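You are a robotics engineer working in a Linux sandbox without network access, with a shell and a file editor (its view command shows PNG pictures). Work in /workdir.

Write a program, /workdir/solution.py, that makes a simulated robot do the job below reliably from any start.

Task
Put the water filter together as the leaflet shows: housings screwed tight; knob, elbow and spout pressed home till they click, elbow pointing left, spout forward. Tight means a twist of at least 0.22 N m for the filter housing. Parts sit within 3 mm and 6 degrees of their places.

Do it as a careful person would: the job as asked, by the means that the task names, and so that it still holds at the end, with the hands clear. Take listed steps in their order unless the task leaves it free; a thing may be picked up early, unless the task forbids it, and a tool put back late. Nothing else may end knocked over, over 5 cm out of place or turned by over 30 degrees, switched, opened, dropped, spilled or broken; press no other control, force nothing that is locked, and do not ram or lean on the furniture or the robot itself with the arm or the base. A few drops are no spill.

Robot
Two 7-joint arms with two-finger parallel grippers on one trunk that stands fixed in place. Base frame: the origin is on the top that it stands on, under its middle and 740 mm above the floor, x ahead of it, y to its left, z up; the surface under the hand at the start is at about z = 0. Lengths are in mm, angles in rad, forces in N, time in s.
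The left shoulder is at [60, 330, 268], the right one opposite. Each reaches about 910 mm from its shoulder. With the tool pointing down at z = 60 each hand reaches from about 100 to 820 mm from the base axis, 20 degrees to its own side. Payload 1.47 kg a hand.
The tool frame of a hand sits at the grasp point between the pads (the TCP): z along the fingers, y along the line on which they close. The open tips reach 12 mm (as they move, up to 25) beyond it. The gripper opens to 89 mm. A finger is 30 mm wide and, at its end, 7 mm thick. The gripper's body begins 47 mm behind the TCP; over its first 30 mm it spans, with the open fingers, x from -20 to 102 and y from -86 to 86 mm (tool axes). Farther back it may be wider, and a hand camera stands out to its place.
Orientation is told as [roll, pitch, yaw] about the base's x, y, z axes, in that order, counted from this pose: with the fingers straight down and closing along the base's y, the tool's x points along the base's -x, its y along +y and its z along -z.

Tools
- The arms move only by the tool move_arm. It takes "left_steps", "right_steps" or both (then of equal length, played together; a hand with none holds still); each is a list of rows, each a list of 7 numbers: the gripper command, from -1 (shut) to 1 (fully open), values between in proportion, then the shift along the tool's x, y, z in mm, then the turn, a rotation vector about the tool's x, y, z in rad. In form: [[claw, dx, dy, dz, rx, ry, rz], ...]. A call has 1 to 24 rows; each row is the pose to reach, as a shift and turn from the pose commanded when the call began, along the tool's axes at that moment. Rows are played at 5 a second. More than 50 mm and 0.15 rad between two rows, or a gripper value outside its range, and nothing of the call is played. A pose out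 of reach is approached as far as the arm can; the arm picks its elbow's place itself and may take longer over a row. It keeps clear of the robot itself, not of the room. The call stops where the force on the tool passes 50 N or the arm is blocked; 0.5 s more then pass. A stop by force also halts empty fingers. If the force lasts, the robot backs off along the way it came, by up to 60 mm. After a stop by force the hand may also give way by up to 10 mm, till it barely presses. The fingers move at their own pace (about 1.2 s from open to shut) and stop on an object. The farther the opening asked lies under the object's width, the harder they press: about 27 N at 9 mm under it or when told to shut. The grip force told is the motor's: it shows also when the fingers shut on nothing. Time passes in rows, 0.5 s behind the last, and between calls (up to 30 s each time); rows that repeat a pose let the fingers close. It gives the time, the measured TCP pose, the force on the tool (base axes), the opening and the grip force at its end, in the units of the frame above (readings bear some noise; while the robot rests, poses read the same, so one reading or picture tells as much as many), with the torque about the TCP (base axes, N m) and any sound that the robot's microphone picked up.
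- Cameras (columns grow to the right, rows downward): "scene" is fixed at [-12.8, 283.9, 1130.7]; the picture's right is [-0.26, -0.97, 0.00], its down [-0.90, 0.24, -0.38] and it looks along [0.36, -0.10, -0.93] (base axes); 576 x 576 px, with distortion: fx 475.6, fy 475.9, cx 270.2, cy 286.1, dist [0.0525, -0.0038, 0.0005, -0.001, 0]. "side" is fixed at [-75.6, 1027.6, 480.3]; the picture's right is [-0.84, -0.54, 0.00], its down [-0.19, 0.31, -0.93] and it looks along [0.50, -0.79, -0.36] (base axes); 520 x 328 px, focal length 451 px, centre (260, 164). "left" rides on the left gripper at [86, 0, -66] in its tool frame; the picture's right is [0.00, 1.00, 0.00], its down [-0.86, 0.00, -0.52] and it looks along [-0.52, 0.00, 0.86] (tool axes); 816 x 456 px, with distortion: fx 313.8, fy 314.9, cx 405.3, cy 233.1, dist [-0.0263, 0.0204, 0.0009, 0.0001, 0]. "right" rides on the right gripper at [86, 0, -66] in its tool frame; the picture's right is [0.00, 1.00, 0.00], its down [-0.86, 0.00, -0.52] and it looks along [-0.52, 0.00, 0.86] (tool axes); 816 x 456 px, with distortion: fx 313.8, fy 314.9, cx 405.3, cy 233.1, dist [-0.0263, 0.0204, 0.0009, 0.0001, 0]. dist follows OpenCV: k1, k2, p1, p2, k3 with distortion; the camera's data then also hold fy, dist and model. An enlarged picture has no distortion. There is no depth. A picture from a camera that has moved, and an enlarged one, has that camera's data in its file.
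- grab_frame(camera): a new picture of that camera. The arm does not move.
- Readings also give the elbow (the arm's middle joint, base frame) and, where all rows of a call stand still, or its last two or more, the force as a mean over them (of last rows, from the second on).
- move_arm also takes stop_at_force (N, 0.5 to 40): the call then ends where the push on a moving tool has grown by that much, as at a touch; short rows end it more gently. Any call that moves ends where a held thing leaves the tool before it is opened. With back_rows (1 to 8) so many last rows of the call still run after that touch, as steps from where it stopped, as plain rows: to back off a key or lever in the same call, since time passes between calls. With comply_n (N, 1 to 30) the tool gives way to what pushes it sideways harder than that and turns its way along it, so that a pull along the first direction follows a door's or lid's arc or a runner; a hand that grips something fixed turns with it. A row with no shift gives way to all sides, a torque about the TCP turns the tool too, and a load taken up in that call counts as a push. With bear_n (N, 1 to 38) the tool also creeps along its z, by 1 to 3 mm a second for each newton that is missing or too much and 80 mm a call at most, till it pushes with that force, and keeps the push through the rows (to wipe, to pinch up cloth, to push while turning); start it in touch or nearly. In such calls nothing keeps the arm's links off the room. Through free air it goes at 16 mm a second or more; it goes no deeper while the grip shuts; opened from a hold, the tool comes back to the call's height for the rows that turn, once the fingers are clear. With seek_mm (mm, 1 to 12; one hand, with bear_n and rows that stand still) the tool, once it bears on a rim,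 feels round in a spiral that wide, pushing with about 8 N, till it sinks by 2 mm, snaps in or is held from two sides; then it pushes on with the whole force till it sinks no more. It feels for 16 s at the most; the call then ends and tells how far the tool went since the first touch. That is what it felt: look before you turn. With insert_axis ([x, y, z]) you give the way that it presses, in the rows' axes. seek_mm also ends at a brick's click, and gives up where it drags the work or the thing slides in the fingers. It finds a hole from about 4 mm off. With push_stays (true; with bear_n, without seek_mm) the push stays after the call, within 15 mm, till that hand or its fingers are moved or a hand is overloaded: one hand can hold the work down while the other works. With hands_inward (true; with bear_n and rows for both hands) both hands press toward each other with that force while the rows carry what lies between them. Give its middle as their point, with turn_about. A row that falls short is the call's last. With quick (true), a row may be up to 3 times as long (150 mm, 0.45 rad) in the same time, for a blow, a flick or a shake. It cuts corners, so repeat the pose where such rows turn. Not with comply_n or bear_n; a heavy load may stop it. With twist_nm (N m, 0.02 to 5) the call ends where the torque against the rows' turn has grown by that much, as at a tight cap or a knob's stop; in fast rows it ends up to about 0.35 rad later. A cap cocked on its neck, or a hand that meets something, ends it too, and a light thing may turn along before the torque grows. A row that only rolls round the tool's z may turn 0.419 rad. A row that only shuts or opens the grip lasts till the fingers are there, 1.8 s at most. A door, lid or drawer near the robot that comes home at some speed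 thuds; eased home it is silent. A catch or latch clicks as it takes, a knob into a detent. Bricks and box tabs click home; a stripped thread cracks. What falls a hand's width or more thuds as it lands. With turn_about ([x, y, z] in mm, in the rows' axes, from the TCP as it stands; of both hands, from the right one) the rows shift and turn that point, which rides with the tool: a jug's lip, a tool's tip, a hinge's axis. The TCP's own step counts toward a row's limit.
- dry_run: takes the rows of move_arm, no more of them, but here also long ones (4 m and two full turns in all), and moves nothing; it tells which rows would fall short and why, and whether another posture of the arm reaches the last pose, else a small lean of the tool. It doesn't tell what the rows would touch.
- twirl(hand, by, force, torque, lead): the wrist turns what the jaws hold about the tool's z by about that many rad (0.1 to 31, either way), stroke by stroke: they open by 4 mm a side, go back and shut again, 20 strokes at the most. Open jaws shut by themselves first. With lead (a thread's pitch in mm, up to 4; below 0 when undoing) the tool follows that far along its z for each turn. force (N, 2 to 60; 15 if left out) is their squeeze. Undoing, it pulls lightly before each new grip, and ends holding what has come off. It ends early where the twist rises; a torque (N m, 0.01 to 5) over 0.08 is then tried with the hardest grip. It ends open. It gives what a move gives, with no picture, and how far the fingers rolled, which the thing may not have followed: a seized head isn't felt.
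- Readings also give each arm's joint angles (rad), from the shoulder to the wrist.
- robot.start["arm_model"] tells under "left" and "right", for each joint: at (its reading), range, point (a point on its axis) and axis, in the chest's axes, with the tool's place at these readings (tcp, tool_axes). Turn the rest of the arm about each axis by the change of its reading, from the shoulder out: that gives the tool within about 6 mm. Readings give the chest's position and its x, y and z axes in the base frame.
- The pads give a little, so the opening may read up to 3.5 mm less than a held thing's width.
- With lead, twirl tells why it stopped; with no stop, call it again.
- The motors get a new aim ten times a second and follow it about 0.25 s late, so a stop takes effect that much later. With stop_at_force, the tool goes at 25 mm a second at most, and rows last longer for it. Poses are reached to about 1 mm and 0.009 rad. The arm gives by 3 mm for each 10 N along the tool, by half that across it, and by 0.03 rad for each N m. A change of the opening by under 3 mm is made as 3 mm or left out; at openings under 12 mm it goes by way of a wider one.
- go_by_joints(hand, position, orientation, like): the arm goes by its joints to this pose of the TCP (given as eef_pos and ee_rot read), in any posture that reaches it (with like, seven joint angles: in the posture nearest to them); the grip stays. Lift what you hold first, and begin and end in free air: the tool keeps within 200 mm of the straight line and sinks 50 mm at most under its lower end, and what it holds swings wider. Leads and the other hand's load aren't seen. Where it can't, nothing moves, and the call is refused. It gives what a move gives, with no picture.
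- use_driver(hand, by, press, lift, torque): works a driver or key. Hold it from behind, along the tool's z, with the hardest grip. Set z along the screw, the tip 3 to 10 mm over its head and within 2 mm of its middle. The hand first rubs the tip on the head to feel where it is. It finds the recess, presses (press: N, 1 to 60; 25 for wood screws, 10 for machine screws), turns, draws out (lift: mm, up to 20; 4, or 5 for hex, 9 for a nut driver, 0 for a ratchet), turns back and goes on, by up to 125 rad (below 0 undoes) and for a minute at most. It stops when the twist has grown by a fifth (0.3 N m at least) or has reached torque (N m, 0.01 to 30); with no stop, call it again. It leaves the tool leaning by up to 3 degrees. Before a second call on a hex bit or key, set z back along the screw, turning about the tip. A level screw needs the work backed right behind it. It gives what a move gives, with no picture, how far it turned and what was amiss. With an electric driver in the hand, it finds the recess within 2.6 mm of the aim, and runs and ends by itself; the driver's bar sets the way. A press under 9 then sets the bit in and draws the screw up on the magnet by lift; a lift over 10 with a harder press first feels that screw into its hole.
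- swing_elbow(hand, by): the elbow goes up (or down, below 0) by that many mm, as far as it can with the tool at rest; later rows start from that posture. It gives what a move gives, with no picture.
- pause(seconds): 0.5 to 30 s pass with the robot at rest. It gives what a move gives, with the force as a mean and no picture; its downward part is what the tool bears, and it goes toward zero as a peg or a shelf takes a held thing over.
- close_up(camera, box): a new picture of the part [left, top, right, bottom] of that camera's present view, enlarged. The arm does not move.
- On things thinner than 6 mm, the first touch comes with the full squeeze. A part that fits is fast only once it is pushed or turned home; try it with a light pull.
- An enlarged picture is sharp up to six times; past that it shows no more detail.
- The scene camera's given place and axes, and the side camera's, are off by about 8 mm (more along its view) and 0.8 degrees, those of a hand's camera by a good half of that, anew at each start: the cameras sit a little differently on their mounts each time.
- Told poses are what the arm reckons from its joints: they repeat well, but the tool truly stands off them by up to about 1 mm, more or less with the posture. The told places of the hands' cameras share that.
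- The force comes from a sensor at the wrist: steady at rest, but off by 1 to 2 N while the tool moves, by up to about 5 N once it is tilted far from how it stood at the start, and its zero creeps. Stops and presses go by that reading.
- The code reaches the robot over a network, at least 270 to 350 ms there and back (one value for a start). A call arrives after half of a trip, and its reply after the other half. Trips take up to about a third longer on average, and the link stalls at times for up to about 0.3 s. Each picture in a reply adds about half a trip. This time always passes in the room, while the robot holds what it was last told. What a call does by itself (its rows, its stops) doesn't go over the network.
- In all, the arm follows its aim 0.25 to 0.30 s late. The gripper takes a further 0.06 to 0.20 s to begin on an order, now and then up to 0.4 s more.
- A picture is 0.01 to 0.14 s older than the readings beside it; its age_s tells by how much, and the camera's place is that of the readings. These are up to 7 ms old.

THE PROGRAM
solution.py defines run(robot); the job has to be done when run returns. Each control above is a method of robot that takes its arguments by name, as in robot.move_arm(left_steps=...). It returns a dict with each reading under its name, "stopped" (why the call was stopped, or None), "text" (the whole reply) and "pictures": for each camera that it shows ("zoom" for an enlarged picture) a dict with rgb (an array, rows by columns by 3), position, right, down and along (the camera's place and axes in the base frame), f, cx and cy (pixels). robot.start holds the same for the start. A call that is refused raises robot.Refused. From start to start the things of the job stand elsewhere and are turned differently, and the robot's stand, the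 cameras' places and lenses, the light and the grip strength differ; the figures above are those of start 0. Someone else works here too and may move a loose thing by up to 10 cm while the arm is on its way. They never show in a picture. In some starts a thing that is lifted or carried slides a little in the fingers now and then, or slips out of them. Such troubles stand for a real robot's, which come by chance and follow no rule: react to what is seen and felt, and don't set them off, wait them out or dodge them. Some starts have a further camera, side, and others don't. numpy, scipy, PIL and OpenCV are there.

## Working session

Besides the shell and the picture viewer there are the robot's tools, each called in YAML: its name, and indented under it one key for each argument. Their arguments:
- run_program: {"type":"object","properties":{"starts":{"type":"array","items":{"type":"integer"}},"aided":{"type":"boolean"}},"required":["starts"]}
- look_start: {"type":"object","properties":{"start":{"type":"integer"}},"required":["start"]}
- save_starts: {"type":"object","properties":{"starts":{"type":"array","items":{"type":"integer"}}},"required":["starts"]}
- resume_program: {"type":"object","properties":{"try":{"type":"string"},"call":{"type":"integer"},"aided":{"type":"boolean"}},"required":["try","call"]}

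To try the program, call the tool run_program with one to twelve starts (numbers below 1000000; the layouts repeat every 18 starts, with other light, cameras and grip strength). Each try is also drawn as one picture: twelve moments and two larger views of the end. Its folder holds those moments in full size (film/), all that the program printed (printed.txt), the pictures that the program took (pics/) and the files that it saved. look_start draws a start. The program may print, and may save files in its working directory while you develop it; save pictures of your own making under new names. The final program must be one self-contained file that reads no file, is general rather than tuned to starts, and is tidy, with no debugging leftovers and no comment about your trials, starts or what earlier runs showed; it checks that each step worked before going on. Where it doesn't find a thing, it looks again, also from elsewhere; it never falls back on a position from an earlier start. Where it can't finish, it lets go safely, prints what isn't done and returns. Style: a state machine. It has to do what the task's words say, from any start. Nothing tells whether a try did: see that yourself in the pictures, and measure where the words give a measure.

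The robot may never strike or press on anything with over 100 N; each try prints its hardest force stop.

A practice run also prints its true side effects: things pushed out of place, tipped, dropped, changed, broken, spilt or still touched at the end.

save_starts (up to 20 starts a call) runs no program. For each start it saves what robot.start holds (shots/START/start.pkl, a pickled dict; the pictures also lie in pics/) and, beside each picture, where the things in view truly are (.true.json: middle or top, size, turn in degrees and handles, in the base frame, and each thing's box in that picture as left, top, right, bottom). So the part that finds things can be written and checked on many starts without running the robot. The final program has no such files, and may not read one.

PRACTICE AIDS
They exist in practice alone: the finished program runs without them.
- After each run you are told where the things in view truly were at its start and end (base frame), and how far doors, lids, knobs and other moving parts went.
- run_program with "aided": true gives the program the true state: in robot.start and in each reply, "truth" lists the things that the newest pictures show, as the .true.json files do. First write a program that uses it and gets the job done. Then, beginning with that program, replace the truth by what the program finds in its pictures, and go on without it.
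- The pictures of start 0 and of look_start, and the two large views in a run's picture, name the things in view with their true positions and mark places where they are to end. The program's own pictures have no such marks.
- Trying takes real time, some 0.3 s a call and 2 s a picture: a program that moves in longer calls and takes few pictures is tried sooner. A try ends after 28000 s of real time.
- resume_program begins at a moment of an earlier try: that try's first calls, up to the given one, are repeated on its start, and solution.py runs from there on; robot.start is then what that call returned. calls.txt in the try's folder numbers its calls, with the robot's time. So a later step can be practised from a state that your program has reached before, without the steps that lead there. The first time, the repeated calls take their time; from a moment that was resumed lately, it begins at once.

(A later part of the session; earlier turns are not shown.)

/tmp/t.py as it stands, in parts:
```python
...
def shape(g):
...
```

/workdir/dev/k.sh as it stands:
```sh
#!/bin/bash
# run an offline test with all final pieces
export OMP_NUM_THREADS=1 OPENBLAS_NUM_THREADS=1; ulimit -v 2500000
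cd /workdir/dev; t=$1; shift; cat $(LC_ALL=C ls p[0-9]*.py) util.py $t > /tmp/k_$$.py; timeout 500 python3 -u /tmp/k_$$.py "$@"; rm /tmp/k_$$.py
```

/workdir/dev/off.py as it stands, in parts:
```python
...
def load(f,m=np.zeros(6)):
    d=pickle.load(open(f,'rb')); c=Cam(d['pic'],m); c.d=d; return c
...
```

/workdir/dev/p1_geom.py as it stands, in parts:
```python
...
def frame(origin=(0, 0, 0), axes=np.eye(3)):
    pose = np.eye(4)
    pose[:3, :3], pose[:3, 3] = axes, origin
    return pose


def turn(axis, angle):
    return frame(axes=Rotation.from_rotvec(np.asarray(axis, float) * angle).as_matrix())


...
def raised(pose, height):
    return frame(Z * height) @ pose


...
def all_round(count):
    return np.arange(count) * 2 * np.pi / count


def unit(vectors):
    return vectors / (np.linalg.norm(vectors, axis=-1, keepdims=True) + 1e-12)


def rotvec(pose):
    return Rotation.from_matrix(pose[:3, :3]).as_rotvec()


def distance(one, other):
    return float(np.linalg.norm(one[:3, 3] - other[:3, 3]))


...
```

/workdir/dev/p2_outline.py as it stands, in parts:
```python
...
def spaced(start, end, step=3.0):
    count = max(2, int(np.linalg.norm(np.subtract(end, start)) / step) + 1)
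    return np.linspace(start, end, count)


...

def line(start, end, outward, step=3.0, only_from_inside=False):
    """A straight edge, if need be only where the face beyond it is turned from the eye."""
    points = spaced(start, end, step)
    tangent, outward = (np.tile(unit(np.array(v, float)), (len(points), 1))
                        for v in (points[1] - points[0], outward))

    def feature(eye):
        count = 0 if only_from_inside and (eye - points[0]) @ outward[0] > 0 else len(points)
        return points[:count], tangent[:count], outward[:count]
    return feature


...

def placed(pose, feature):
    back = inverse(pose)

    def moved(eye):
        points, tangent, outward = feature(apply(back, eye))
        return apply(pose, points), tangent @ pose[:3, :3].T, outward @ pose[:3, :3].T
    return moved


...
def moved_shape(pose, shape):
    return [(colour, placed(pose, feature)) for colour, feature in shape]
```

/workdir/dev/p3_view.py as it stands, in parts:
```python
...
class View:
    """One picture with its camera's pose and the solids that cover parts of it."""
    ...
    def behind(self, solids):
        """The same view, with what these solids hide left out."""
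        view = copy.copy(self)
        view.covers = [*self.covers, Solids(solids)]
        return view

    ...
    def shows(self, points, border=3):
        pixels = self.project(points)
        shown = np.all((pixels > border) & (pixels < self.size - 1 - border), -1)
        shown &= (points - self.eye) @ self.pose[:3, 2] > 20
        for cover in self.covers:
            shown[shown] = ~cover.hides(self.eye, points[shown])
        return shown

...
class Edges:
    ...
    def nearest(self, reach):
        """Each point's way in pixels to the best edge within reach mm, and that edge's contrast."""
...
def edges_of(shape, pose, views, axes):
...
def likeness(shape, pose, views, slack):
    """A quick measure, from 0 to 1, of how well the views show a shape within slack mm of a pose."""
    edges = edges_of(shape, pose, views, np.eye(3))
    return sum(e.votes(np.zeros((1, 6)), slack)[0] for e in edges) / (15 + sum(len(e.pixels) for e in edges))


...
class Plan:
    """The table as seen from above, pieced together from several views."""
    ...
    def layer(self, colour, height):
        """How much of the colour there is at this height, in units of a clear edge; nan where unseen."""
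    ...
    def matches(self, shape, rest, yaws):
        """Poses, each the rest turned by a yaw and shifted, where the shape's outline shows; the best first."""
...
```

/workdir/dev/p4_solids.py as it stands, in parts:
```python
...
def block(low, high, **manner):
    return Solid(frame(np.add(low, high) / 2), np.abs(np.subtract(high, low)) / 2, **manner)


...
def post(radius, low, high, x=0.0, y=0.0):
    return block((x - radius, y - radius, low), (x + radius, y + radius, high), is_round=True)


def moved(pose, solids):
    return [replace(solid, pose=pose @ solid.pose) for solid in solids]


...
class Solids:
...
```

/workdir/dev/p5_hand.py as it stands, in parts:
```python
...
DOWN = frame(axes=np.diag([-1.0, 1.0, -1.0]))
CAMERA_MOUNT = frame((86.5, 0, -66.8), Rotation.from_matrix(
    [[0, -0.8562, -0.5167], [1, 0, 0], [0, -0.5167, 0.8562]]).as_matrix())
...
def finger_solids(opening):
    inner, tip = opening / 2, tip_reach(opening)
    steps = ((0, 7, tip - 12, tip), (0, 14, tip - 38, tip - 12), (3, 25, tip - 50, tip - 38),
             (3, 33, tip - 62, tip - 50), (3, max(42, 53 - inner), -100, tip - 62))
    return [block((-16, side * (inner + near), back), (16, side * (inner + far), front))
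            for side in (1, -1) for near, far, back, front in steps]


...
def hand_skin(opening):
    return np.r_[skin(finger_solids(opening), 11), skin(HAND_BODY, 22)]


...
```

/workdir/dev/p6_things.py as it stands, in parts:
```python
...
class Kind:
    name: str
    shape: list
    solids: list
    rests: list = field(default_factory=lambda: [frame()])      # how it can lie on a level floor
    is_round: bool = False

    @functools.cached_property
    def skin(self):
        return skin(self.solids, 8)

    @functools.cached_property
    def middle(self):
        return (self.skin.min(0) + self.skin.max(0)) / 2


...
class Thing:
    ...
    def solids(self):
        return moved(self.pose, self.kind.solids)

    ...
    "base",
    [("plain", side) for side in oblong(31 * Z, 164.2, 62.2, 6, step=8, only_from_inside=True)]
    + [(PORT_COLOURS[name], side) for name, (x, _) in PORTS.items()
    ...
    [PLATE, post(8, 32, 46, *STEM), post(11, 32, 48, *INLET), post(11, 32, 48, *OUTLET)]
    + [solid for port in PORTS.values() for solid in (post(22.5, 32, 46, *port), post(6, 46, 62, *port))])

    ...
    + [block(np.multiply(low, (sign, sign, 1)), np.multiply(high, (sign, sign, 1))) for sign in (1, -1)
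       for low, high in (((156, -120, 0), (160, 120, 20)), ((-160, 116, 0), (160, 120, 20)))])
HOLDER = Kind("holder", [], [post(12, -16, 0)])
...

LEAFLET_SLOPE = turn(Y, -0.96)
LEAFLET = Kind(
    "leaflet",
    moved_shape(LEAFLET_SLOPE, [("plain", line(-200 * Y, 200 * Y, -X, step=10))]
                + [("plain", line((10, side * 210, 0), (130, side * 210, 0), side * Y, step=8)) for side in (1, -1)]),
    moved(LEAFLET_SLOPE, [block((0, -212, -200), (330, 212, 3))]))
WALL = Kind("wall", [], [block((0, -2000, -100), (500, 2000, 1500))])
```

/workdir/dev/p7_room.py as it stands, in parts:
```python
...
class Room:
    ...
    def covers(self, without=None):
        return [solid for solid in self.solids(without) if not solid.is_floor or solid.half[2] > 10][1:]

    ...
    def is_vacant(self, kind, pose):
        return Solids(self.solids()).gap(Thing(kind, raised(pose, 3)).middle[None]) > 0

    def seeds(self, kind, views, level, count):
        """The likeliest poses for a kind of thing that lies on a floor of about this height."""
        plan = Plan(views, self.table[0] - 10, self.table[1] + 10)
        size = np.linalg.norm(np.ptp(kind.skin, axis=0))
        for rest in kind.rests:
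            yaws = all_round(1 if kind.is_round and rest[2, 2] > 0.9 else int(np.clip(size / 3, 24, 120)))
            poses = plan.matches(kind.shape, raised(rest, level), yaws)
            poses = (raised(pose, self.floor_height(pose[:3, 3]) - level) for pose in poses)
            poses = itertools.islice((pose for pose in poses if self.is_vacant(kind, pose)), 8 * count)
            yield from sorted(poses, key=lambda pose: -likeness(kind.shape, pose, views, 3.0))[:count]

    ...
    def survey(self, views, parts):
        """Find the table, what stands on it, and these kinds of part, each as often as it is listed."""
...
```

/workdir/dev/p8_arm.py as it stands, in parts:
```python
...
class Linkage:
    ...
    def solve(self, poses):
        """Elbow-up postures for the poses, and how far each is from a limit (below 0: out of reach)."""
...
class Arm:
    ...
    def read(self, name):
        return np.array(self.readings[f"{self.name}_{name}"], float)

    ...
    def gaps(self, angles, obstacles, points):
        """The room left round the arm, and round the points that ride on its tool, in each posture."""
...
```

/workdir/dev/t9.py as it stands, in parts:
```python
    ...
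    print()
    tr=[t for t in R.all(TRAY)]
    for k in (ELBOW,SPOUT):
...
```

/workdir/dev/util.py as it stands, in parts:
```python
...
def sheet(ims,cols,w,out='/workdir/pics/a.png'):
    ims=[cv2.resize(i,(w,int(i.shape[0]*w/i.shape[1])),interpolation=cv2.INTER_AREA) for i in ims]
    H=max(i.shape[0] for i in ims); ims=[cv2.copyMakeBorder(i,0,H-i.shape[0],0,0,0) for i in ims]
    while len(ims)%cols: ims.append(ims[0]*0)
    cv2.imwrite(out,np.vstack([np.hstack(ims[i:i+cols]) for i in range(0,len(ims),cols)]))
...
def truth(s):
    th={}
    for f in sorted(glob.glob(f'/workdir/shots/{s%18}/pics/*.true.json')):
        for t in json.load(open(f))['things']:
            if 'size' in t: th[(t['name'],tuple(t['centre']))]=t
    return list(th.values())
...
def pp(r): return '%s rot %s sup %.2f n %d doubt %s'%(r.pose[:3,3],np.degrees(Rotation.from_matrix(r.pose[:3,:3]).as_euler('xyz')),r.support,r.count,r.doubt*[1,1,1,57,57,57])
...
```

View /workdir/pics/a.png

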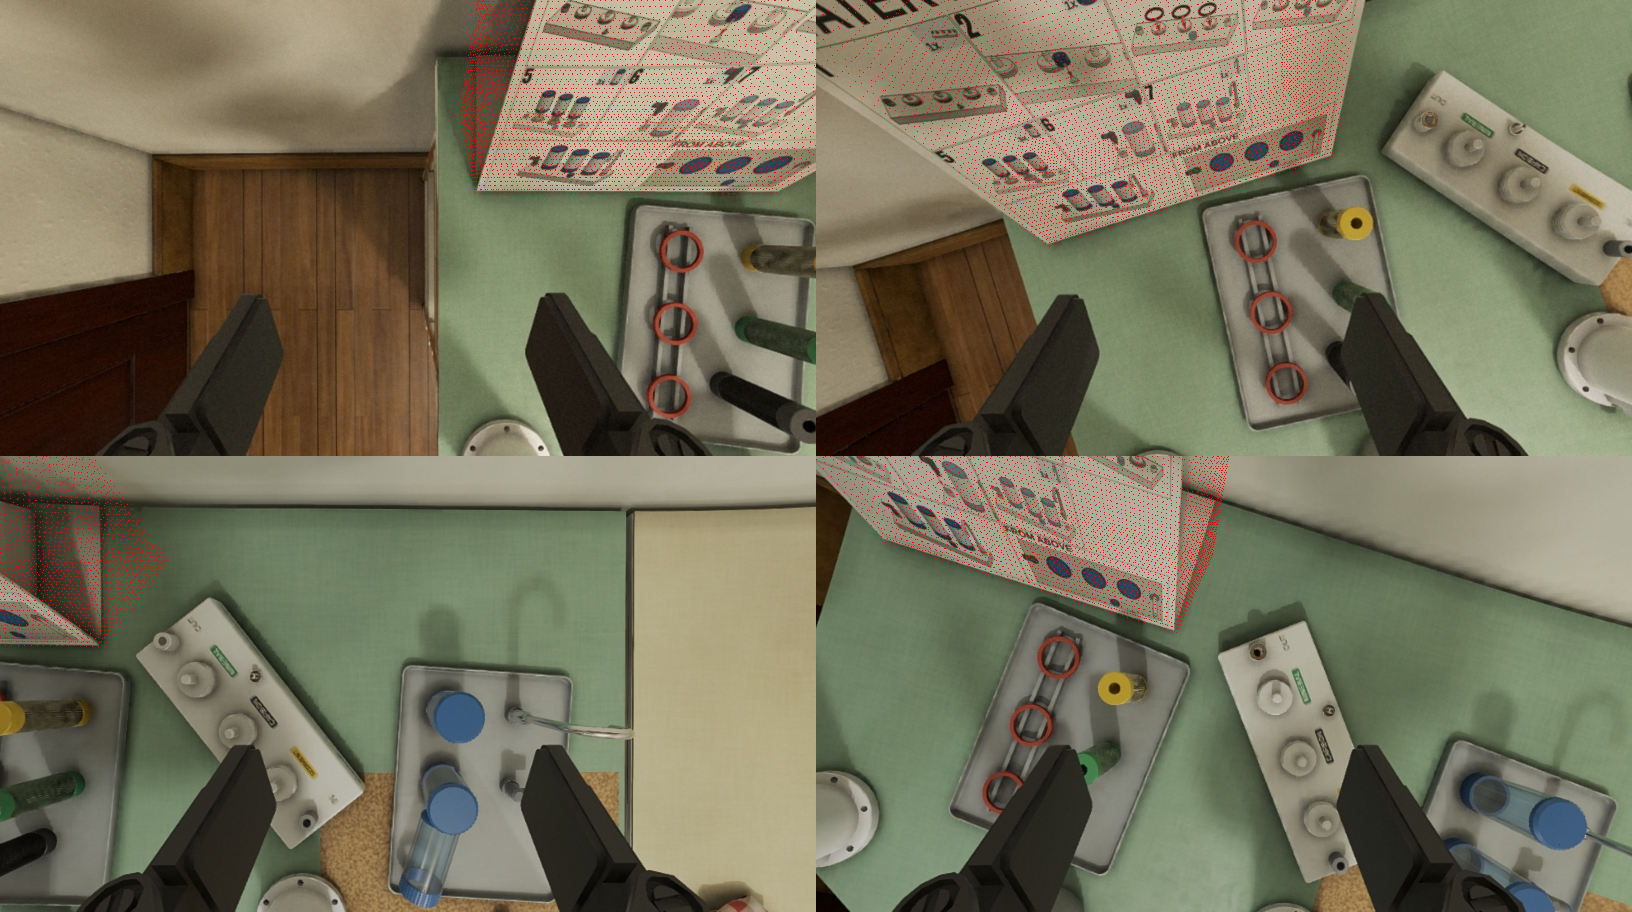

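```bash
cd /workdir; python3 - <<'E'
p='dev/p6_things.py'; s=open(p).read()
i=s.index("LEAFLET_SLOPE ="); j=s.index("WALL =")
s=s[:i]+'''LEAFLET = Kind(
    "leaflet",
    moved_shape(turn(Y, -1.1), [("plain", line(-200 * Y, 200 * Y, -X, step=10))]
                + [("plain", line((10, side * 210, 0), (130, side * 210, 0), side * Y, step=8)) for side in (1, -1)]),
    [*moved(turn(Y, -1.1), [block((0, -212, -60), (300, 212, 3))]), block((60, -212, 0), (160, 212, 110))],
    yaws=np.linspace(-0.5, 0.5, 21))
'''+s[j:]
s=s.replace('''    is_round: bool = False

    @functools''','''    is_round: bool = False
    yaws: np.ndarray = field(default_factory=lambda: all_round(36))     # the turns under which it is looked for

    @functools''')
s=s.replace("post(6, 46, 62, *port))])","post(6, 46, 62, *port))],\n    yaws=all_round(120))")
s=s.replace("((-160, 116, 0), (160, 120, 20)))])","((-160, 116, 0), (160, 120, 20)))],\n    yaws=all_round(60) / 2)")
open(p,'w').write(s)
p='dev/p7_room.py'; s=open(p).read()
s=s.replace('''        size = np.linalg.norm(np.ptp(kind.skin, axis=0))
''','').replace("yaws = all_round(1 if kind.is_round and rest[2, 2] > 0.9 else int(np.clip(size / 3, 24, 120)))","yaws = [0] if kind.is_round and rest[2, 2] > 0.9 else kind.yaws")
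open(p,'w').write(s)
p='dev/t9.py'; s=open(p).read()
s=s[:s.index("    tr=[t for")]
open(p,'w').write(s)
E
(dev/k.sh t9.py 0 1 2 3 5 6 7 8 > /tmp/a.txt 2>&1 &  dev/k.sh t9.py 9 10 11 13 15 16 17 > /tmp/b.txt 2>&1; wait); cat /tmp/a.txt /tmp/b.txt
```

```text
== 0 [ -72. -443.] [741. 769.] 19s leaf 0.73@3 (0.10); base 0.66@1 (0.28); tray 0.60@4 0.49@1 (0.26); knob 0.54@2 (0.47); seal 0.76@3 0.71@2 0.70@2 (0.13); sedi 0.61@2 (0.27); carb 0.56@1 (0.34); mine 0.67@4 (0.25); hous 0.51@0 0.49@1L 0.46@0 (0.46); elbo 0.56@1 (0.36); spou 0.63@0 (0.42); 
== 1 [-150. -791.] [639. 421.] 18s leaf 0.74@0 (0.19); base 0.74@1 (0.44); tray 0.78@682 0.64@4 (0.38); knob 0.80@0 (0.71); seal 0.75@1 0.75@1 0.65@2 (0.15); sedi 0.64@1 (0.27); carb 0.56@1 (0.37); mine 0.59@2 (0.28); hous 0.64@1 0.63@1 0.63@8L (0.19); elbo 0.45@1 (0.40); spou 0.78@1 (0.35); 
== 2 [ -69. -791.] [741. 421.] 21s leaf (0.16); base 0.80@1 (0.39); tray 0.65@3 0.64@2 (0.52); knob 0.60@2 (0.58); seal 0.85@1 0.80@1 0.75@2 (0.13); sedi 0.59@0 (0.30); carb 0.57@1 (0.31); mine 0.73@1 (0.27); hous 0.71@3L 0.56@0 0.47@1 (0.47); elbo 0.54@1 (0.49); spou 0.68@2 (0.42); 
== 3 [ -69. -590.] [738. 622.] 18s leaf 0.47@1 (0.12); base 0.65@1 (0.38); tray 0.57@4 0.50@4 (0.27); knob 0.70@3 (0.48); seal 0.73@3 0.72@3 0.70@2 (0.13); sedi 0.62@0 (0.28); carb 0.65@2 (0.28); mine 0.67@3 (0.24); hous 0.58@1 0.51@1L 0.50@1 (0.40); elbo 0.59@1 (0.50); spou 0.69@0 (0.43); 
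== 5 [ -69. -794.] [744. 421.] 22s leaf 0.55@19 (0.22); base 0.61@1 (0.31); tray 0.73@3 0.71@616 (0.42); knob 0.50@2 (0.43); seal 0.79@1 0.78@1 0.70@1 (0.16); sedi 0.61@1 (0.29); carb 0.61@1 (0.28); mine 0.70@0 (0.29); hous 0.54@3L 0.52@3 0.41@2 (0.28); elbo 0.37@710 (0.58); spou 0.67@3 (0.31); 
== 6 [ -69. -791.] [738. 421.] 20s leaf (0.17); base 0.71@1 (0.34); tray 0.68@3 0.52@340 (0.37); knob 0.71@4 (0.60); seal 0.85@1 0.85@1 0.80@2 (0.15); sedi 0.61@2 (0.30); carb 0.65@2 (0.31); mine 0.74@2 (0.25); hous 0.64@3L 0.62@1 0.52@0 (0.29); elbo 0.37@690 (0.54); spou 0.46@730 (0.41); 
== 7 [ -69. -491.] [741. 721.] 20s leaf 0.59@3 (0.09); base 0.67@1 (0.41); tray 0.55@4 0.54@2 (0.32); knob 0.62@2 (0.49); seal 0.76@2 0.72@2 0.68@3 (0.13); sedi 0.62@2 (0.28); carb 0.55@2 (0.30); mine 0.62@1 (0.31); hous 0.60@1 0.54@2 0.54@1L (0.32); elbo 0.57@1 (0.40); spou 0.67@3 (0.40); 
== 8 [ -69. -593.] [741. 622.] 20s leaf 0.62@1 (0.13); base 0.72@1 (0.36); tray 0.57@4 0.44@5 (0.24); knob 0.83@0 (0.64); seal 0.81@3 0.77@3 0.70@4 (0.13); sedi 0.63@2 (0.28); carb 0.67@3 (0.29); mine 0.73@3 (0.29); hous 0.58@1 0.56@1 0.55@2 (0.19); elbo 0.51@1 (0.35); spou 0.71@5 (0.40); 
== 9 [ -69. -491.] [741. 721.] 19s leaf 0.71@3 (0.12); base 0.76@1 (0.39); tray 0.62@5 0.55@2 (0.24); knob 0.81@1 (0.54); seal 0.80@3 0.72@2 0.71@2 (0.12); sedi 0.66@1 (0.34); carb 0.58@2 (0.31); mine 0.67@2 (0.26); hous 0.54@1 0.50@0 0.50@1 (0.50); elbo 0.61@1 (0.44); spou 0.66@2 (0.43); 
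== 10 [-150. -791.] [639. 421.] 20s leaf (0.17); base 0.77@1 (0.40); tray 0.75@3 0.64@624 (0.57); knob 0.36@165 (0.34); seal 0.85@1 0.84@1 0.77@1 (0.15); sedi 0.71@1 (0.31); carb 0.59@1 (0.41); mine 0.67@1 (0.27); hous 0.66@1 0.62@1 0.54@2L (0.26); elbo 0.52@3 (0.45); spou 0.67@1 (0.43); 
== 11 [-150. -794.] [639. 421.] 21s leaf (0.17); base 0.74@1 (0.40); tray 0.69@608 0.45@344 (0.44); knob 0.68@1 (0.65); seal 0.83@4 0.83@3 0.82@2 (0.14); sedi 0.65@2 (0.29); carb 0.60@3 (0.41); mine 0.66@3 (0.32); hous 0.57@2 0.51@3 0.41@3L (0.24); elbo 0.45@2 (0.28); spou 0.56@2 (0.42); 
== 13 [ -69. -794.] [741. 421.] 20s leaf (0.27); base 0.75@1 (0.36); tray 0.75@3 0.62@1 (0.48); knob 0.63@2 (0.52); seal 0.84@1 0.83@0 0.75@1 (0.14); sedi 0.62@1 (0.33); carb 0.59@0 (0.28); mine 0.70@1 (0.32); hous 0.64@1L 0.64@3 0.63@4 (0.59); elbo 0.52@1 (0.44); spou 0.69@2 (0.34); 
== 15 [ -66. -791.] [741. 421.] 21s leaf (0.17); base 0.71@0 (0.41); tray 0.73@594 0.52@4 (0.37); knob 0.55@4L (0.47); seal 0.86@2 0.83@1 0.73@2 (0.14); sedi 0.56@0 (0.33); carb 0.70@1 (0.27); mine 0.71@2 (0.27); hous 0.55@2 0.54@1 0.51@1L (0.27); elbo 0.48@0 (0.49); spou 0.72@1 (0.36); 
== 16 [ -69. -491.] [741. 721.] 21s leaf (0.12); base 0.83@2 (0.43); tray 0.63@3 0.63@3 (0.61); knob 0.73@1 (0.58); seal 0.73@2 0.66@1 0.58@2 (0.14); sedi 0.68@1 (0.29); carb 0.60@1 (0.35); mine 0.69@2 (0.28); hous 0.57@1 0.57@2 0.54@2L (0.25); elbo 0.58@1 (0.40); spou 0.64@3 (0.42); 
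== 17 [ -72. -491.] [741. 721.] 21s leaf (0.13); base 0.74@1 (0.37); tray 0.61@4 0.59@316 (0.57); knob 0.81@0 (0.54); seal 0.73@2 0.70@2 0.67@3 (0.14); sedi 0.62@1 (0.28); carb 0.66@1 (0.34); mine 0.71@2 (0.30); hous 0.54@2 0.51@2L 0.50@1 (0.29); elbo 0.39@753 (0.34); spou 0.42@805 (0.38); 
```

```bash
cd /workdir; cat > dev/t8.py <<'E'
PARTS=[KNOB]+3*[SEAL]+list(CARTRIDGES.values())+3*[HOUSING]+[ELBOW,SPOUT]
_fit=fit
def fit(shape,*a,**k):
    r=_fit(shape,*a,**k)
    if shape is K.shape: print('   ',a[0][:3,3],'%.0f'%np.degrees(np.arctan2(a[0][1,0],a[0][0,0])),'->',pp(r)[:90])
    return r
for s,K in ((13,LEAFLET),(10,KNOB),(5,ELBOW)):
    V=survey(s); print(s,K.name,[(t['centre'],t['yaw']) for t in truth(s) if K.name in t['name']])
    R=Room([post(70,0,330,60,y) for y in (330,-330)]); R.survey(V,PARTS if K is not LEAFLET else [])
    if K is KNOB:
        p=frame((50,-615,0)); W=[v.behind(R.covers()) for v in V]; print([len(edges_of(K.shape,p,[v],np.eye(3))) for v in W]); print(pp(_fit(K.shape,p,(8,8,6,.04,.04,.15),W,grain=.9)))
        P=Plan(W,R.table[0]-10,R.table[1]+10); l=P.layer('blue',20); cv2.imwrite('/workdir/pics/a.png',cv2.resize(np.nan_to_num(l*40+128).clip(0,255).astype('u1')[::-1,::-1],None,fx=3,fy=3))
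E
dev/k.sh t8.py | cut -c1-150
```

```text
13 leaflet [([640.0, 145.0, 133.0], -90.0)]
    [ 191. -651.    0.] -6 -> [ 189.19 -647.7     0.03] rot [ 0.    0.   -6.37] sup 0.24 n 47 doubt [0.93 0.65 0.5  0.08
    [ 137. -723.    0.] 9 -> [ 136.26 -724.23    0.02] rot [-0.01  0.    8.51] sup 0.28 n 47 doubt [0.85 0.49 0.5  0.08
    [ 212. -651.    0.] -3 -> [ 211.31 -650.28    0.01] rot [ 0.    0.   -2.98] sup 0.11 n 21 doubt [1.43 1.48 0.5  0.09
    [ 239. -651.    0.] -3 -> [ 238.59 -649.29    0.01] rot [ 0.    0.   -2.87] sup 0.13 n 26 doubt [1.47 1.53 0.5  0.09
    [ 113. -702.    0.] 0 -> [ 112.48 -703.16    0.03] rot [0.   0.   0.84] sup 0.34 n 55 doubt [0.58 0.77 0.5  0.09 0.
    [ 206. -645.    0.] -9 -> [ 203.13 -643.41    0.04] rot [-0.01 -0.   -9.73] sup 0.17 n 34 doubt [1.33 0.56 0.5  0.09
    [ 125. -702.    0.] 3 -> [ 125.01 -706.14    0.01] rot [0.   0.   5.01] sup 0.29 n 47 doubt [0.81 0.46 0.5  0.08 0.
    [386. -90.  -0.] 14 -> [386.77 -91.03   0.01] rot [ 0.   -0.   14.98] sup 0.08 n 34 doubt [0.76 0.85 0.49 0.08 0.
    [368. -90.   0.] 9 -> [367.94 -88.02  -0.01] rot [-0.    0.    8.57] sup 0.07 n 32 doubt [0.8  0.67 0.5  0.09 0.
    [365. -48.   0.] -9 -> [362.55 -46.12   0.02] rot [ 0.   -0.   -8.63] sup 0.08 n 36 doubt [0.51 0.79 0.49 0.09 0.
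    [ 101. -381.    0.] 3 -> [ 101.51 -381.91    0.  ] rot [0.   0.   2.94] sup 0.12 n 28 doubt [2.17 1.88 0.5  0.09 0.
    [389. 126.   0.] -9 -> [389.29 126.3    0.  ] rot [-0.    0.   -8.95] sup 0.06 n 26 doubt [0.78 0.9  0.5  0.09 0.
    [344. -39.  -0.] -14 -> [347.9  -36.92  -0.01] rot [ -0.    -0.   -14.97] sup 0.11 n 48 doubt [0.9  0.73 0.5  0.08
    [ 140. -702.    0.] 6 -> [ 138.52 -705.34    0.03] rot [-0.   -0.    4.14] sup 0.15 n 27 doubt [1.83 1.19 0.5  0.09
    [ 404. -126.   -0.] 17 -> [ 403.29 -128.06    0.01] rot [ 0.    0.   17.27] sup 0.07 n 29 doubt [1.29 0.7  0.49 0.08
    [ 437. -276.    0.] -26 -> [ 434.29 -274.36   -0.03] rot [  0.    -0.   -26.74] sup 0.07 n 21 doubt [1.01 0.88 0.5  0
10 knob [([50.0, -615.0, 9.0], 60.0)]
    [  59. -612.    0.] 0 -> [  54.1  -612.7     2.33] rot [ 0.01 -0.04  0.  ] sup 0.56 n 22 doubt [2.32 1.22 2.49 1.14
    [  92. -510.    0.] 0 -> [  94.13 -510.01   -0.84] rot [0.01 0.02 0.  ] sup 1.00 n 4 doubt [2.33 2.29 2.69 1.14 1.1
    [ 119.   -465.      3.69] 0 -> [ 116.82 -464.      4.13] rot [-0.04 -0.01 -0.  ] sup 0.56 n 28 doubt [1.55 0.75 1.82 1.14
    [479.  57.   0.] 0 -> [480.33  51.99  -0.41] rot [ 0.07 -0.06 -0.  ] sup 0.17 n 25 doubt [0.77 0.89 2.49 1.13 1.
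    [  68.  -612.    12.5] 180 -> [  66.26 -613.39   13.41] rot [-179.88   90.      0.34] sup 0.49 n 19 doubt [2.58 1.37 2.5
    [265.86 106.56  15.85] -170 -> [263.61 105.27  16.21] rot [-179.18   89.96   12.64] sup 0.36 n 46 doubt [0.68 0.8  0.98 1
    [346.11  95.79  15.85] -40 -> [347.94  96.64  17.2 ] rot [ -0.32  89.95 -41.2 ] sup 0.32 n 49 doubt [0.74 0.58 0.87 1.13
    [ 127.46 -465.08   16.19] 160 -> [ 125.58 -467.76   16.14] rot [-179.99   89.96  -19.4 ] sup 0.48 n 24 doubt [1.8  1.02 2.4
[0, 0, 0, 0, 0, 1, 0, 0]
[  50.59 -613.91   -0.76] rot [ 0.01  0.02 -0.  ] sup 0.62 n 24 doubt [2.29 1.18 2.49 1.14 1.14 4.27]
5 elbow [([340.0, -628.0, 28.0], 90.0)]
    [362.7   78.27  19.56] 87 -> [361.25  73.26  17.64] rot [ 0.09  0.14 87.74] sup 0.40 n 217 doubt [0.34 0.48 0.56 0.88 0
    [358.69  -5.64  19.55] -93 -> [356.94  -4.19  17.1 ] rot [  0.11   0.05 -92.74] sup 0.72 n 66 doubt [0.48 0.77 1.11 0.96
    [ 343.38 -621.53   19.81] -90 -> [ 344.24 -622.28   20.01] rot [  0.36  -0.03 -92.56] sup 0.40 n 118 doubt [0.41 0.83 1.17 
    [ 343.11 -537.53   19.85] 90 -> [ 343.11 -537.53   19.85] rot [ 0.01 -0.03 90.19] sup 0.00 n 0 doubt [inf inf inf inf inf 
```

View /workdir/pics/a.png

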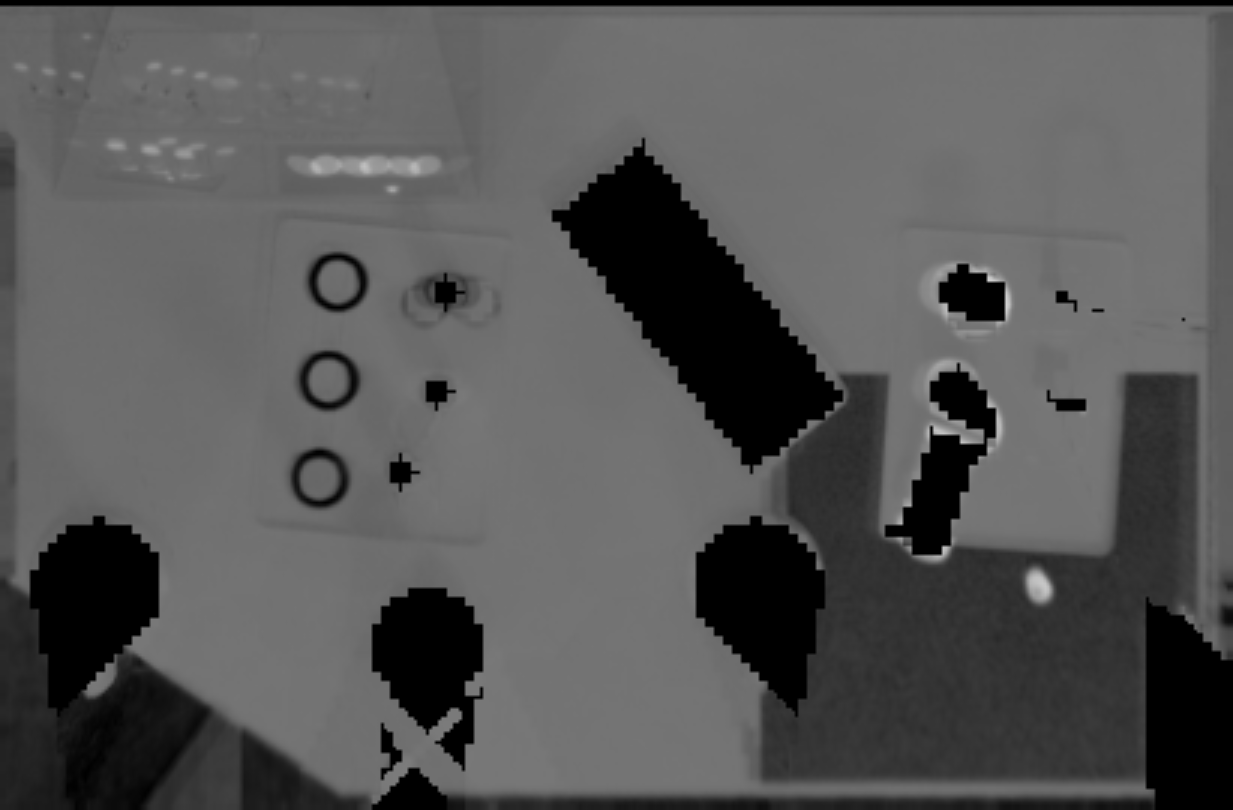

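```bash
cd /workdir; cat > dev/t8.py <<'E'
V=survey(13); R=Room([post(70,0,330,60,y) for y in (330,-330)]); R.table=(np.array([-69,-794.]),np.array([741,421.])); R.things=[Thing(WALL,frame(741*X))]
W=[v.behind(R.covers()) for v in V]; P=Plan(W,R.table[0]-10,R.table[1]+10)
p=frame((543.5,145,0)); print(likeness(LEAFLET.shape,p,W,3.),R.is_vacant(LEAFLET,p))
for i,q in enumerate(P.matches(LEAFLET.shape,frame(3*Z),LEAFLET.yaws)):
    if distance(q,p)<60: print(i,q[:3,3],rotvec(q),likeness(LEAFLET.shape,raised(q,-3),W,3.))
sheet([cv2.cvtColor(np.nan_to_num(P.layer(c,h)*40+k).clip(0,255).astype('u1')[::-1,::-1],8) for c,h,k in (('plain',0,220),('plain',60,220),('green',0,100),('white',0,-850))],2,800)
E
dev/k.sh t8.py | cut -c1-150
```

```text
0.7928249 True
39 [548. 144.   3.] [0. 0. 0.] 0.5989558
54 [584. 138.   3.] [ 0.    0.   -0.15] 0.16226509
115 [506. 117.   3.] [ 0.    0.   -0.45] 0.2109321
203 [503. 171.   3.] [ 0.    0.   -0.05] 0.096926086
```

View /workdir/pics/a.png

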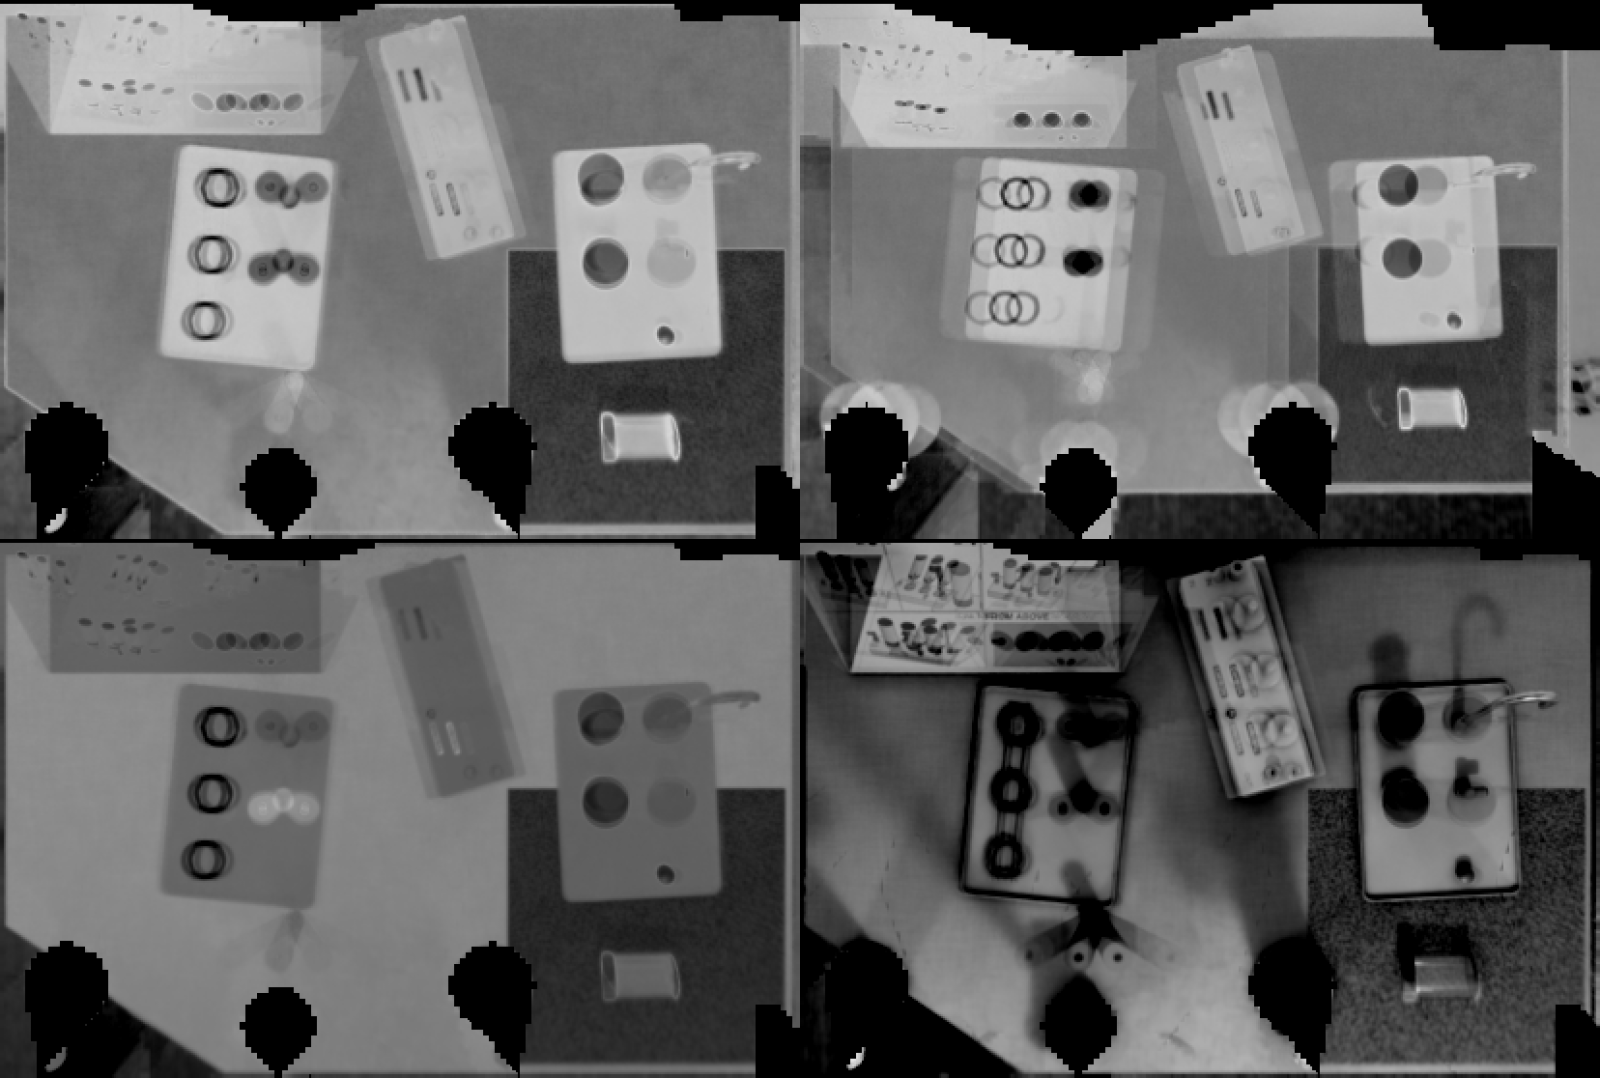

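```bash
cd /workdir; python3 - <<'E'
p='dev/p6_things.py'; s=open(p).read()
s=s.replace('''    moved_shape(turn(Y, -1.1), [("plain", line(-200 * Y, 200 * Y, -X, step=10))]
                + [("plain", line((10, side * 210, 0), (130, side * 210, 0), side * Y, step=8)) for side in (1, -1)]),''','''    [("plain", line(-200 * Y, 200 * Y, -X, step=10))]
    + [("plain", line((5, side * 210, 10), (46, side * 210, 90), side * Y, step=6)) for side in (1, -1)],''')
open(p,'w').write(s)
E
cat > dev/t8.py <<'E'
rd=pickle.load(open('/workdir/shots/0/start.pkl','rb')); A=Arm(None,'left',rd)
R=Room([post(70,0,330,60,y) for y in (330,-330)]); O=Solids(R.solids())
def station(x,y,z,yaw,slant): return frame((x,y,z))@turn(Z,yaw+np.pi)@turn(Y,slant)@DOWN@frame(-CAMERA_MOUNT[:3,3])
C=[(x,y,430,yaw,sl) for x in (140,220,300,380,440) for y in (0,100,200,300,400,500,600,680) for yaw in np.arange(-1.5,1.6,.5) for sl in (0,.3,.6)]
ang,lee=A.linkage.solve([station(*c) for c in C]); ok=[i for i in range(len(C)) if lee[i]>.3 and A.gaps(ang[i],O,hand_skin(89))[0]>35]; print(len(C),len(ok))
g=np.stack(np.meshgrid(np.arange(-20,770,20.),np.arange(-780,781,20.),[20.],indexing='ij'),-1)[:,:,0]; pts=g.reshape(-1,3)
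free=Solids(R.fixtures[1:]); W={}
for i in ok:
    t=station(*C[i]); v=View(A.lens,t@CAMERA_MOUNT); v.covers=[Solids(moved(t,finger_solids(89))+R.fixtures[1:])]
    w=(v.shows(pts,15)*unit(v.eye-pts)[:,2]**3).reshape(g.shape[:2]); W[i]=w+w[:,::-1]
f=lambda S: np.sum(1-np.exp(-1.0*sum(W[i] for i in S)))
for N in (5,6):
    S=[]
    for _ in range(N): S.append(max(ok,key=lambda i:f(S+[i]) if i not in S else 0))
    for _ in range(3):
        for k in range(N): S[k]=max(ok,key=lambda i:f(S[:k]+[i]+S[k+1:]) if i not in S[:k]+S[k+1:] else 0)
    tot=sum(W[i] for i in S); print([tuple(map(float,C[i])) for i in S],np.percentile(tot,[2,5,10,50])); print(np.round(ang[S],1))
np.set_printoptions(precision=1); print(tot[::-4,39::4])
E
dev/k.sh t8.py; (dev/k.sh t9.py 0 1 2 3 5 6 7 8 > /tmp/a.txt 2>&1 &  dev/k.sh t9.py 9 10 11 13 15 16 17 > /tmp/b.txt 2>&1; wait); cat /tmp/a.txt /tmp/b.txt | cut -c1-170
```

```text
840 718
[(440.0, 300.0, 430.0, 0.0, 0.6), (300.0, 500.0, 430.0, 1.5, 0.6), (380.0, 200.0, 430.0, -1.0, 0.3), (300.0, 680.0, 430.0, 1.5, 0.3), (380.0, 100.0, 430.0, 1.0, 0.3)] [0.   0.51 0.93 1.91]
[[ 0.1 -0.9  0.   2.7 -0.1  0.8  0.2]
 [-0.  -0.9  0.   2.6 -0.6  1.4  1.6]
 [ 0.1 -0.8  0.   2.4  0.2  1.3 -1. ]
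 [-0.8 -0.6  0.   2.3 -0.2  1.2  0.8]
 [ 0.9 -0.2  0.   1.9 -0.3  1.5  2. ]]
[(440.0, 300.0, 430.0, 0.0, 0.6), (300.0, 600.0, 430.0, 1.5, 0.3), (380.0, 200.0, 430.0, -1.0, 0.3), (300.0, 680.0, 430.0, 1.5, 0.3), (380.0, 100.0, 430.0, 1.0, 0.3), (380.0, 500.0, 430.0, 1.5, 0.6)] [0.   0.73 1.13 2.28]
[[ 0.1 -0.9  0.   2.7 -0.1  0.8  0.2]
 [-0.5 -0.7  0.   2.4 -0.3  1.3  1. ]
 [ 0.1 -0.8  0.   2.4  0.2  1.3 -1. ]
 [-0.8 -0.6  0.   2.3 -0.2  1.2  0.8]
 [ 0.9 -0.2  0.   1.9 -0.3  1.5  2. ]
 [-0.  -0.6  0.   2.4 -0.6  1.3  1.6]]
[[1.4 1.  0.7 0.9 1.6 1.6 1.6 1.5 1.2 0.6]
 [1.8 1.8 1.2 1.7 2.3 2.3 2.3 2.  1.8 1.6]
 [2.2 2.2 2.1 1.8 2.1 2.9 2.8 2.7 2.3 2. ]
 [2.6 2.5 3.3 2.2 2.7 3.1 3.2 3.1 2.8 2.5]
 [2.8 3.6 3.9 3.4 3.5 3.7 3.1 3.1 3.  2.6]
 [4.3 3.7 4.  3.9 3.6 3.8 3.1 3.8 3.2 2.8]
 [3.  2.8 3.6 3.6 4.3 3.6 3.  3.2 3.5 2.8]
 [2.6 2.5 2.  2.2 2.8 2.2 2.7 2.8 2.5 2.3]
 [2.1 2.  1.6 1.8 0.  1.9 2.3 2.4 2.1 1.9]
 [0.  1.6 1.2 0.9 0.  0.9 1.8 1.6 1.6 1.5]]
== 0 [ -72. -443.] [741. 769.] 17s leaf 0.78@3 (0.55); base 0.66@1 (0.28); tray 0.60@4 0.49@1 (0.26); knob 0.54@2 (0.47); seal 0.76@3 0.71@2 0.70@2 (0.13); sedi 0.61@2 (0
== 1 [-150. -791.] [639. 421.] 18s leaf 0.76@0 (0.48); base 0.74@1 (0.44); tray 0.78@682 0.64@4 (0.38); knob 0.80@0 (0.71); seal 0.75@1 0.75@1 0.65@2 (0.15); sedi 0.64@1 
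== 2 [ -69. -791.] [741. 421.] 18s leaf 0.75@999 (0.73); base 0.80@1 (0.39); tray 0.65@3 0.64@2 (0.52); knob 0.60@2 (0.58); seal 0.85@1 0.80@1 0.75@2 (0.13); sedi 0.59@0 
== 3 [ -69. -590.] [738. 622.] 18s leaf 0.71@999 (0.67); base 0.65@1 (0.36); tray 0.57@4 0.50@4 (0.39); knob 0.70@3 (0.48); seal 0.73@3 0.72@3 0.70@2 (0.13); sedi 0.62@0 
== 5 [ -69. -794.] [744. 421.] 19s leaf 0.72@956 (0.70); base 0.61@1 (0.31); tray 0.73@3 0.71@616 (0.54); knob 0.50@2 (0.43); seal 0.79@1 0.78@1 0.70@1 (0.16); sedi 0.61@
== 6 [ -69. -791.] [738. 421.] 18s leaf 0.69@713 (0.65); base 0.71@1 (0.34); tray 0.68@3 0.52@340 (0.37); knob 0.71@4 (0.60); seal 0.85@1 0.85@1 0.80@2 (0.15); sedi 0.61@
== 7 [ -69. -491.] [741. 721.] 18s leaf 0.66@1 (0.61); base 0.67@1 (0.41); tray 0.55@4 0.54@2 (0.32); knob 0.62@2 (0.49); seal 0.76@2 0.72@2 0.68@3 (0.13); sedi 0.62@2 (0
== 8 [ -69. -593.] [741. 622.] 17s leaf 0.71@999 (0.69); base 0.72@1 (0.36); tray 0.57@4 0.40@340 (0.37); knob 0.83@0 (0.64); seal 0.80@4 0.77@3 0.70@4 (0.11); sedi 0.63@
== 9 [ -69. -491.] [741. 721.] 17s leaf 0.70@2 (0.63); base 0.76@1 (0.39); tray 0.62@5 0.55@2 (0.24); knob 0.81@1 (0.54); seal 0.80@3 0.72@2 0.71@2 (0.12); sedi 0.66@1 (0
== 10 [-150. -791.] [639. 421.] 18s leaf 0.76@2 (0.58); base 0.77@1 (0.40); tray 0.75@3 0.64@624 (0.41); knob 0.36@165 (0.34); seal 0.85@1 0.84@1 0.77@1 (0.15); sedi 0.71
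== 11 [-150. -794.] [639. 421.] 18s leaf 0.69@0 (0.54); base 0.74@1 (0.40); tray 0.69@608 0.44@4 (0.35); knob 0.68@1 (0.65); seal 0.83@3 0.83@2 0.83@2 (0.15); sedi 0.65@2
== 13 [ -69. -794.] [741. 421.] 18s leaf 0.73@959 (0.73); base 0.75@1 (0.36); tray 0.75@3 0.62@1 (0.48); knob 0.63@2 (0.52); seal 0.84@1 0.83@0 0.75@1 (0.14); sedi 0.62@1
== 15 [ -66. -791.] [741. 421.] 18s leaf 0.66@728 (0.66); base 0.71@0 (0.41); tray 0.73@594 0.52@4 (0.37); knob 0.55@4L (0.47); seal 0.86@2 0.83@1 0.73@2 (0.14); sedi 0.5
== 16 [ -69. -491.] [741. 721.] 18s leaf 0.70@999 (0.68); base 0.83@2 (0.43); tray 0.63@3 0.63@3 (0.25); knob 0.73@1 (0.58); seal 0.73@2 0.66@1 0.58@2 (0.14); sedi 0.68@1
== 17 [ -72. -491.] [741. 721.] 18s leaf 0.69@1 (0.66); base 0.74@1 (0.37); tray 0.61@4 0.57@1 (0.34); knob 0.81@1 (0.62); seal 0.73@2 0.70@2 0.67@3 (0.14); sedi 0.62@1 (
```

```bash
cd /workdir; python3 - <<'E'
p='dev/p2_outline.py'; s=open(p).read()
i=s.index("def line("); j=s.index("def placed(")
s=s[:i]+'''def line(start, end, outward, step=3.0, seen_from=0):
    """A straight edge, if need be only as seen from outside (seen_from 1) or from inside (-1)."""
    points = spaced(start, end, step)
    tangent, outward = (np.tile(unit(np.array(v, float)), (len(points), 1))
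                        for v in (points[1] - points[0], outward))

    def feature(eye):
        count = 0 if seen_from * (eye - points[0]) @ outward[0] < 0 else len(points)
        return points[:count], tangent[:count], outward[:count]
    return feature


def oblong(centre, half_x, half_y, corner, **manner):
    """The four sides of a level rectangle, without its corners."""
    sides = []
    for outward, along, reach, length in ((X, Y, half_x, half_y), (Y, X, half_y, half_x)):
        for sign in (1, -1):
            middle, half = centre + sign * reach * outward, (length - corner) * along
            sides.append(line(middle - half, middle + half, sign * outward, **manner))
    return sides


'''+s[j:]
open(p,'w').write(s)
p='dev/p6_things.py'; s=open(p).read()
s=s.replace("only_from_inside=True","seen_from=-1")
open(p,'w').write(s)
E
cat > dev/t8.py <<'E'
for nm in ('cartridge tray','housing tray'):
    J=[]
    for s in (0,6,9,13,8):
        V=survey(s); q=[t for t in truth(s) if nm in t['name']][0]; print(q['size'],q['centre'],end=' ')
        J.append((V,frame(np.array(q['centre'])*(1,1,0))@turn(Z,np.radians(q['yaw']+90))))
    print()
    for z,sf in ((0,1),(12,-1),(20,-1)):
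        sh=[('plain',x) for x in oblong(z*Z,160,120,25,step=8,seen_from=sf)]
        for V,p in J[:3]:
            E=edges_of(sh,p,V,np.eye(3)); o,k=(np.concatenate(x) for x in zip(*[(lambda r:(r[0]/e.scale,r[1]))(e.nearest(7.)) for e in E])); g=k>.5
            print(nm,z,sf,'%.2f'%g.mean(),np.percentile(o[g],[15,50,85]),end=' | ')
        print()
E
dev/k.sh t8.py
```

```text
[240.0, 320.0, 12.0] [334.0, 419.0, 6.0] [240.0, 320.0, 12.0] [351.0, 48.0, 6.0] [240.0, 320.0, 12.0] [341.0, 384.0, 6.0] [240.0, 320.0, 12.0] [353.0, 48.0, 6.0] [240.0, 320.0, 12.0] [345.0, 290.0, 6.0] 
cartridge tray 0 1 0.99 [-2.33 -0.88 -0.58] | cartridge tray 0 1 0.99 [-3.54 -1.7  -0.49] | cartridge tray 0 1 1.00 [-2.93 -1.13 -0.36] | 
cartridge tray 12 -1 1.00 [-1.67  0.22  1.74] | cartridge tray 12 -1 0.94 [-1.58  0.07  2.23] | cartridge tray 12 -1 1.00 [-1.69  0.22  2.34] | 
cartridge tray 20 -1 0.85 [-4.95 -1.52  0.12] | cartridge tray 20 -1 0.88 [-5.01 -3.29  1.02] | cartridge tray 20 -1 0.98 [-5.75 -3.21  0.97] | 
[240.0, 320.0, 20.0] [353.0, -242.0, 10.0] [240.0, 320.0, 20.0] [356.0, -548.0, 10.0] [240.0, 320.0, 20.0] [324.0, -277.0, 10.0] [240.0, 320.0, 20.0] [360.0, -552.0, 10.0] [240.0, 320.0, 20.0] [342.0, -400.0, 10.0] 
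housing tray 0 1 1.00 [-2.02 -1.23 -0.66] | housing tray 0 1 1.00 [-1.1  -0.76 -0.42] | housing tray 0 1 1.00 [-2.13 -1.2   1.79] | 
housing tray 12 -1 0.92 [-0.49  0.5   1.79] | housing tray 12 -1 0.99 [-1.85 -0.41  1.72] | housing tray 12 -1 0.79 [-1.2  -0.09  1.58] | 
housing tray 20 -1 0.92 [-4.42 -2.66  0.26] | housing tray 20 -1 0.82 [-4.41 -3.15  0.02] | housing tray 20 -1 0.79 [-5.49 -4.21  0.07] | 
```

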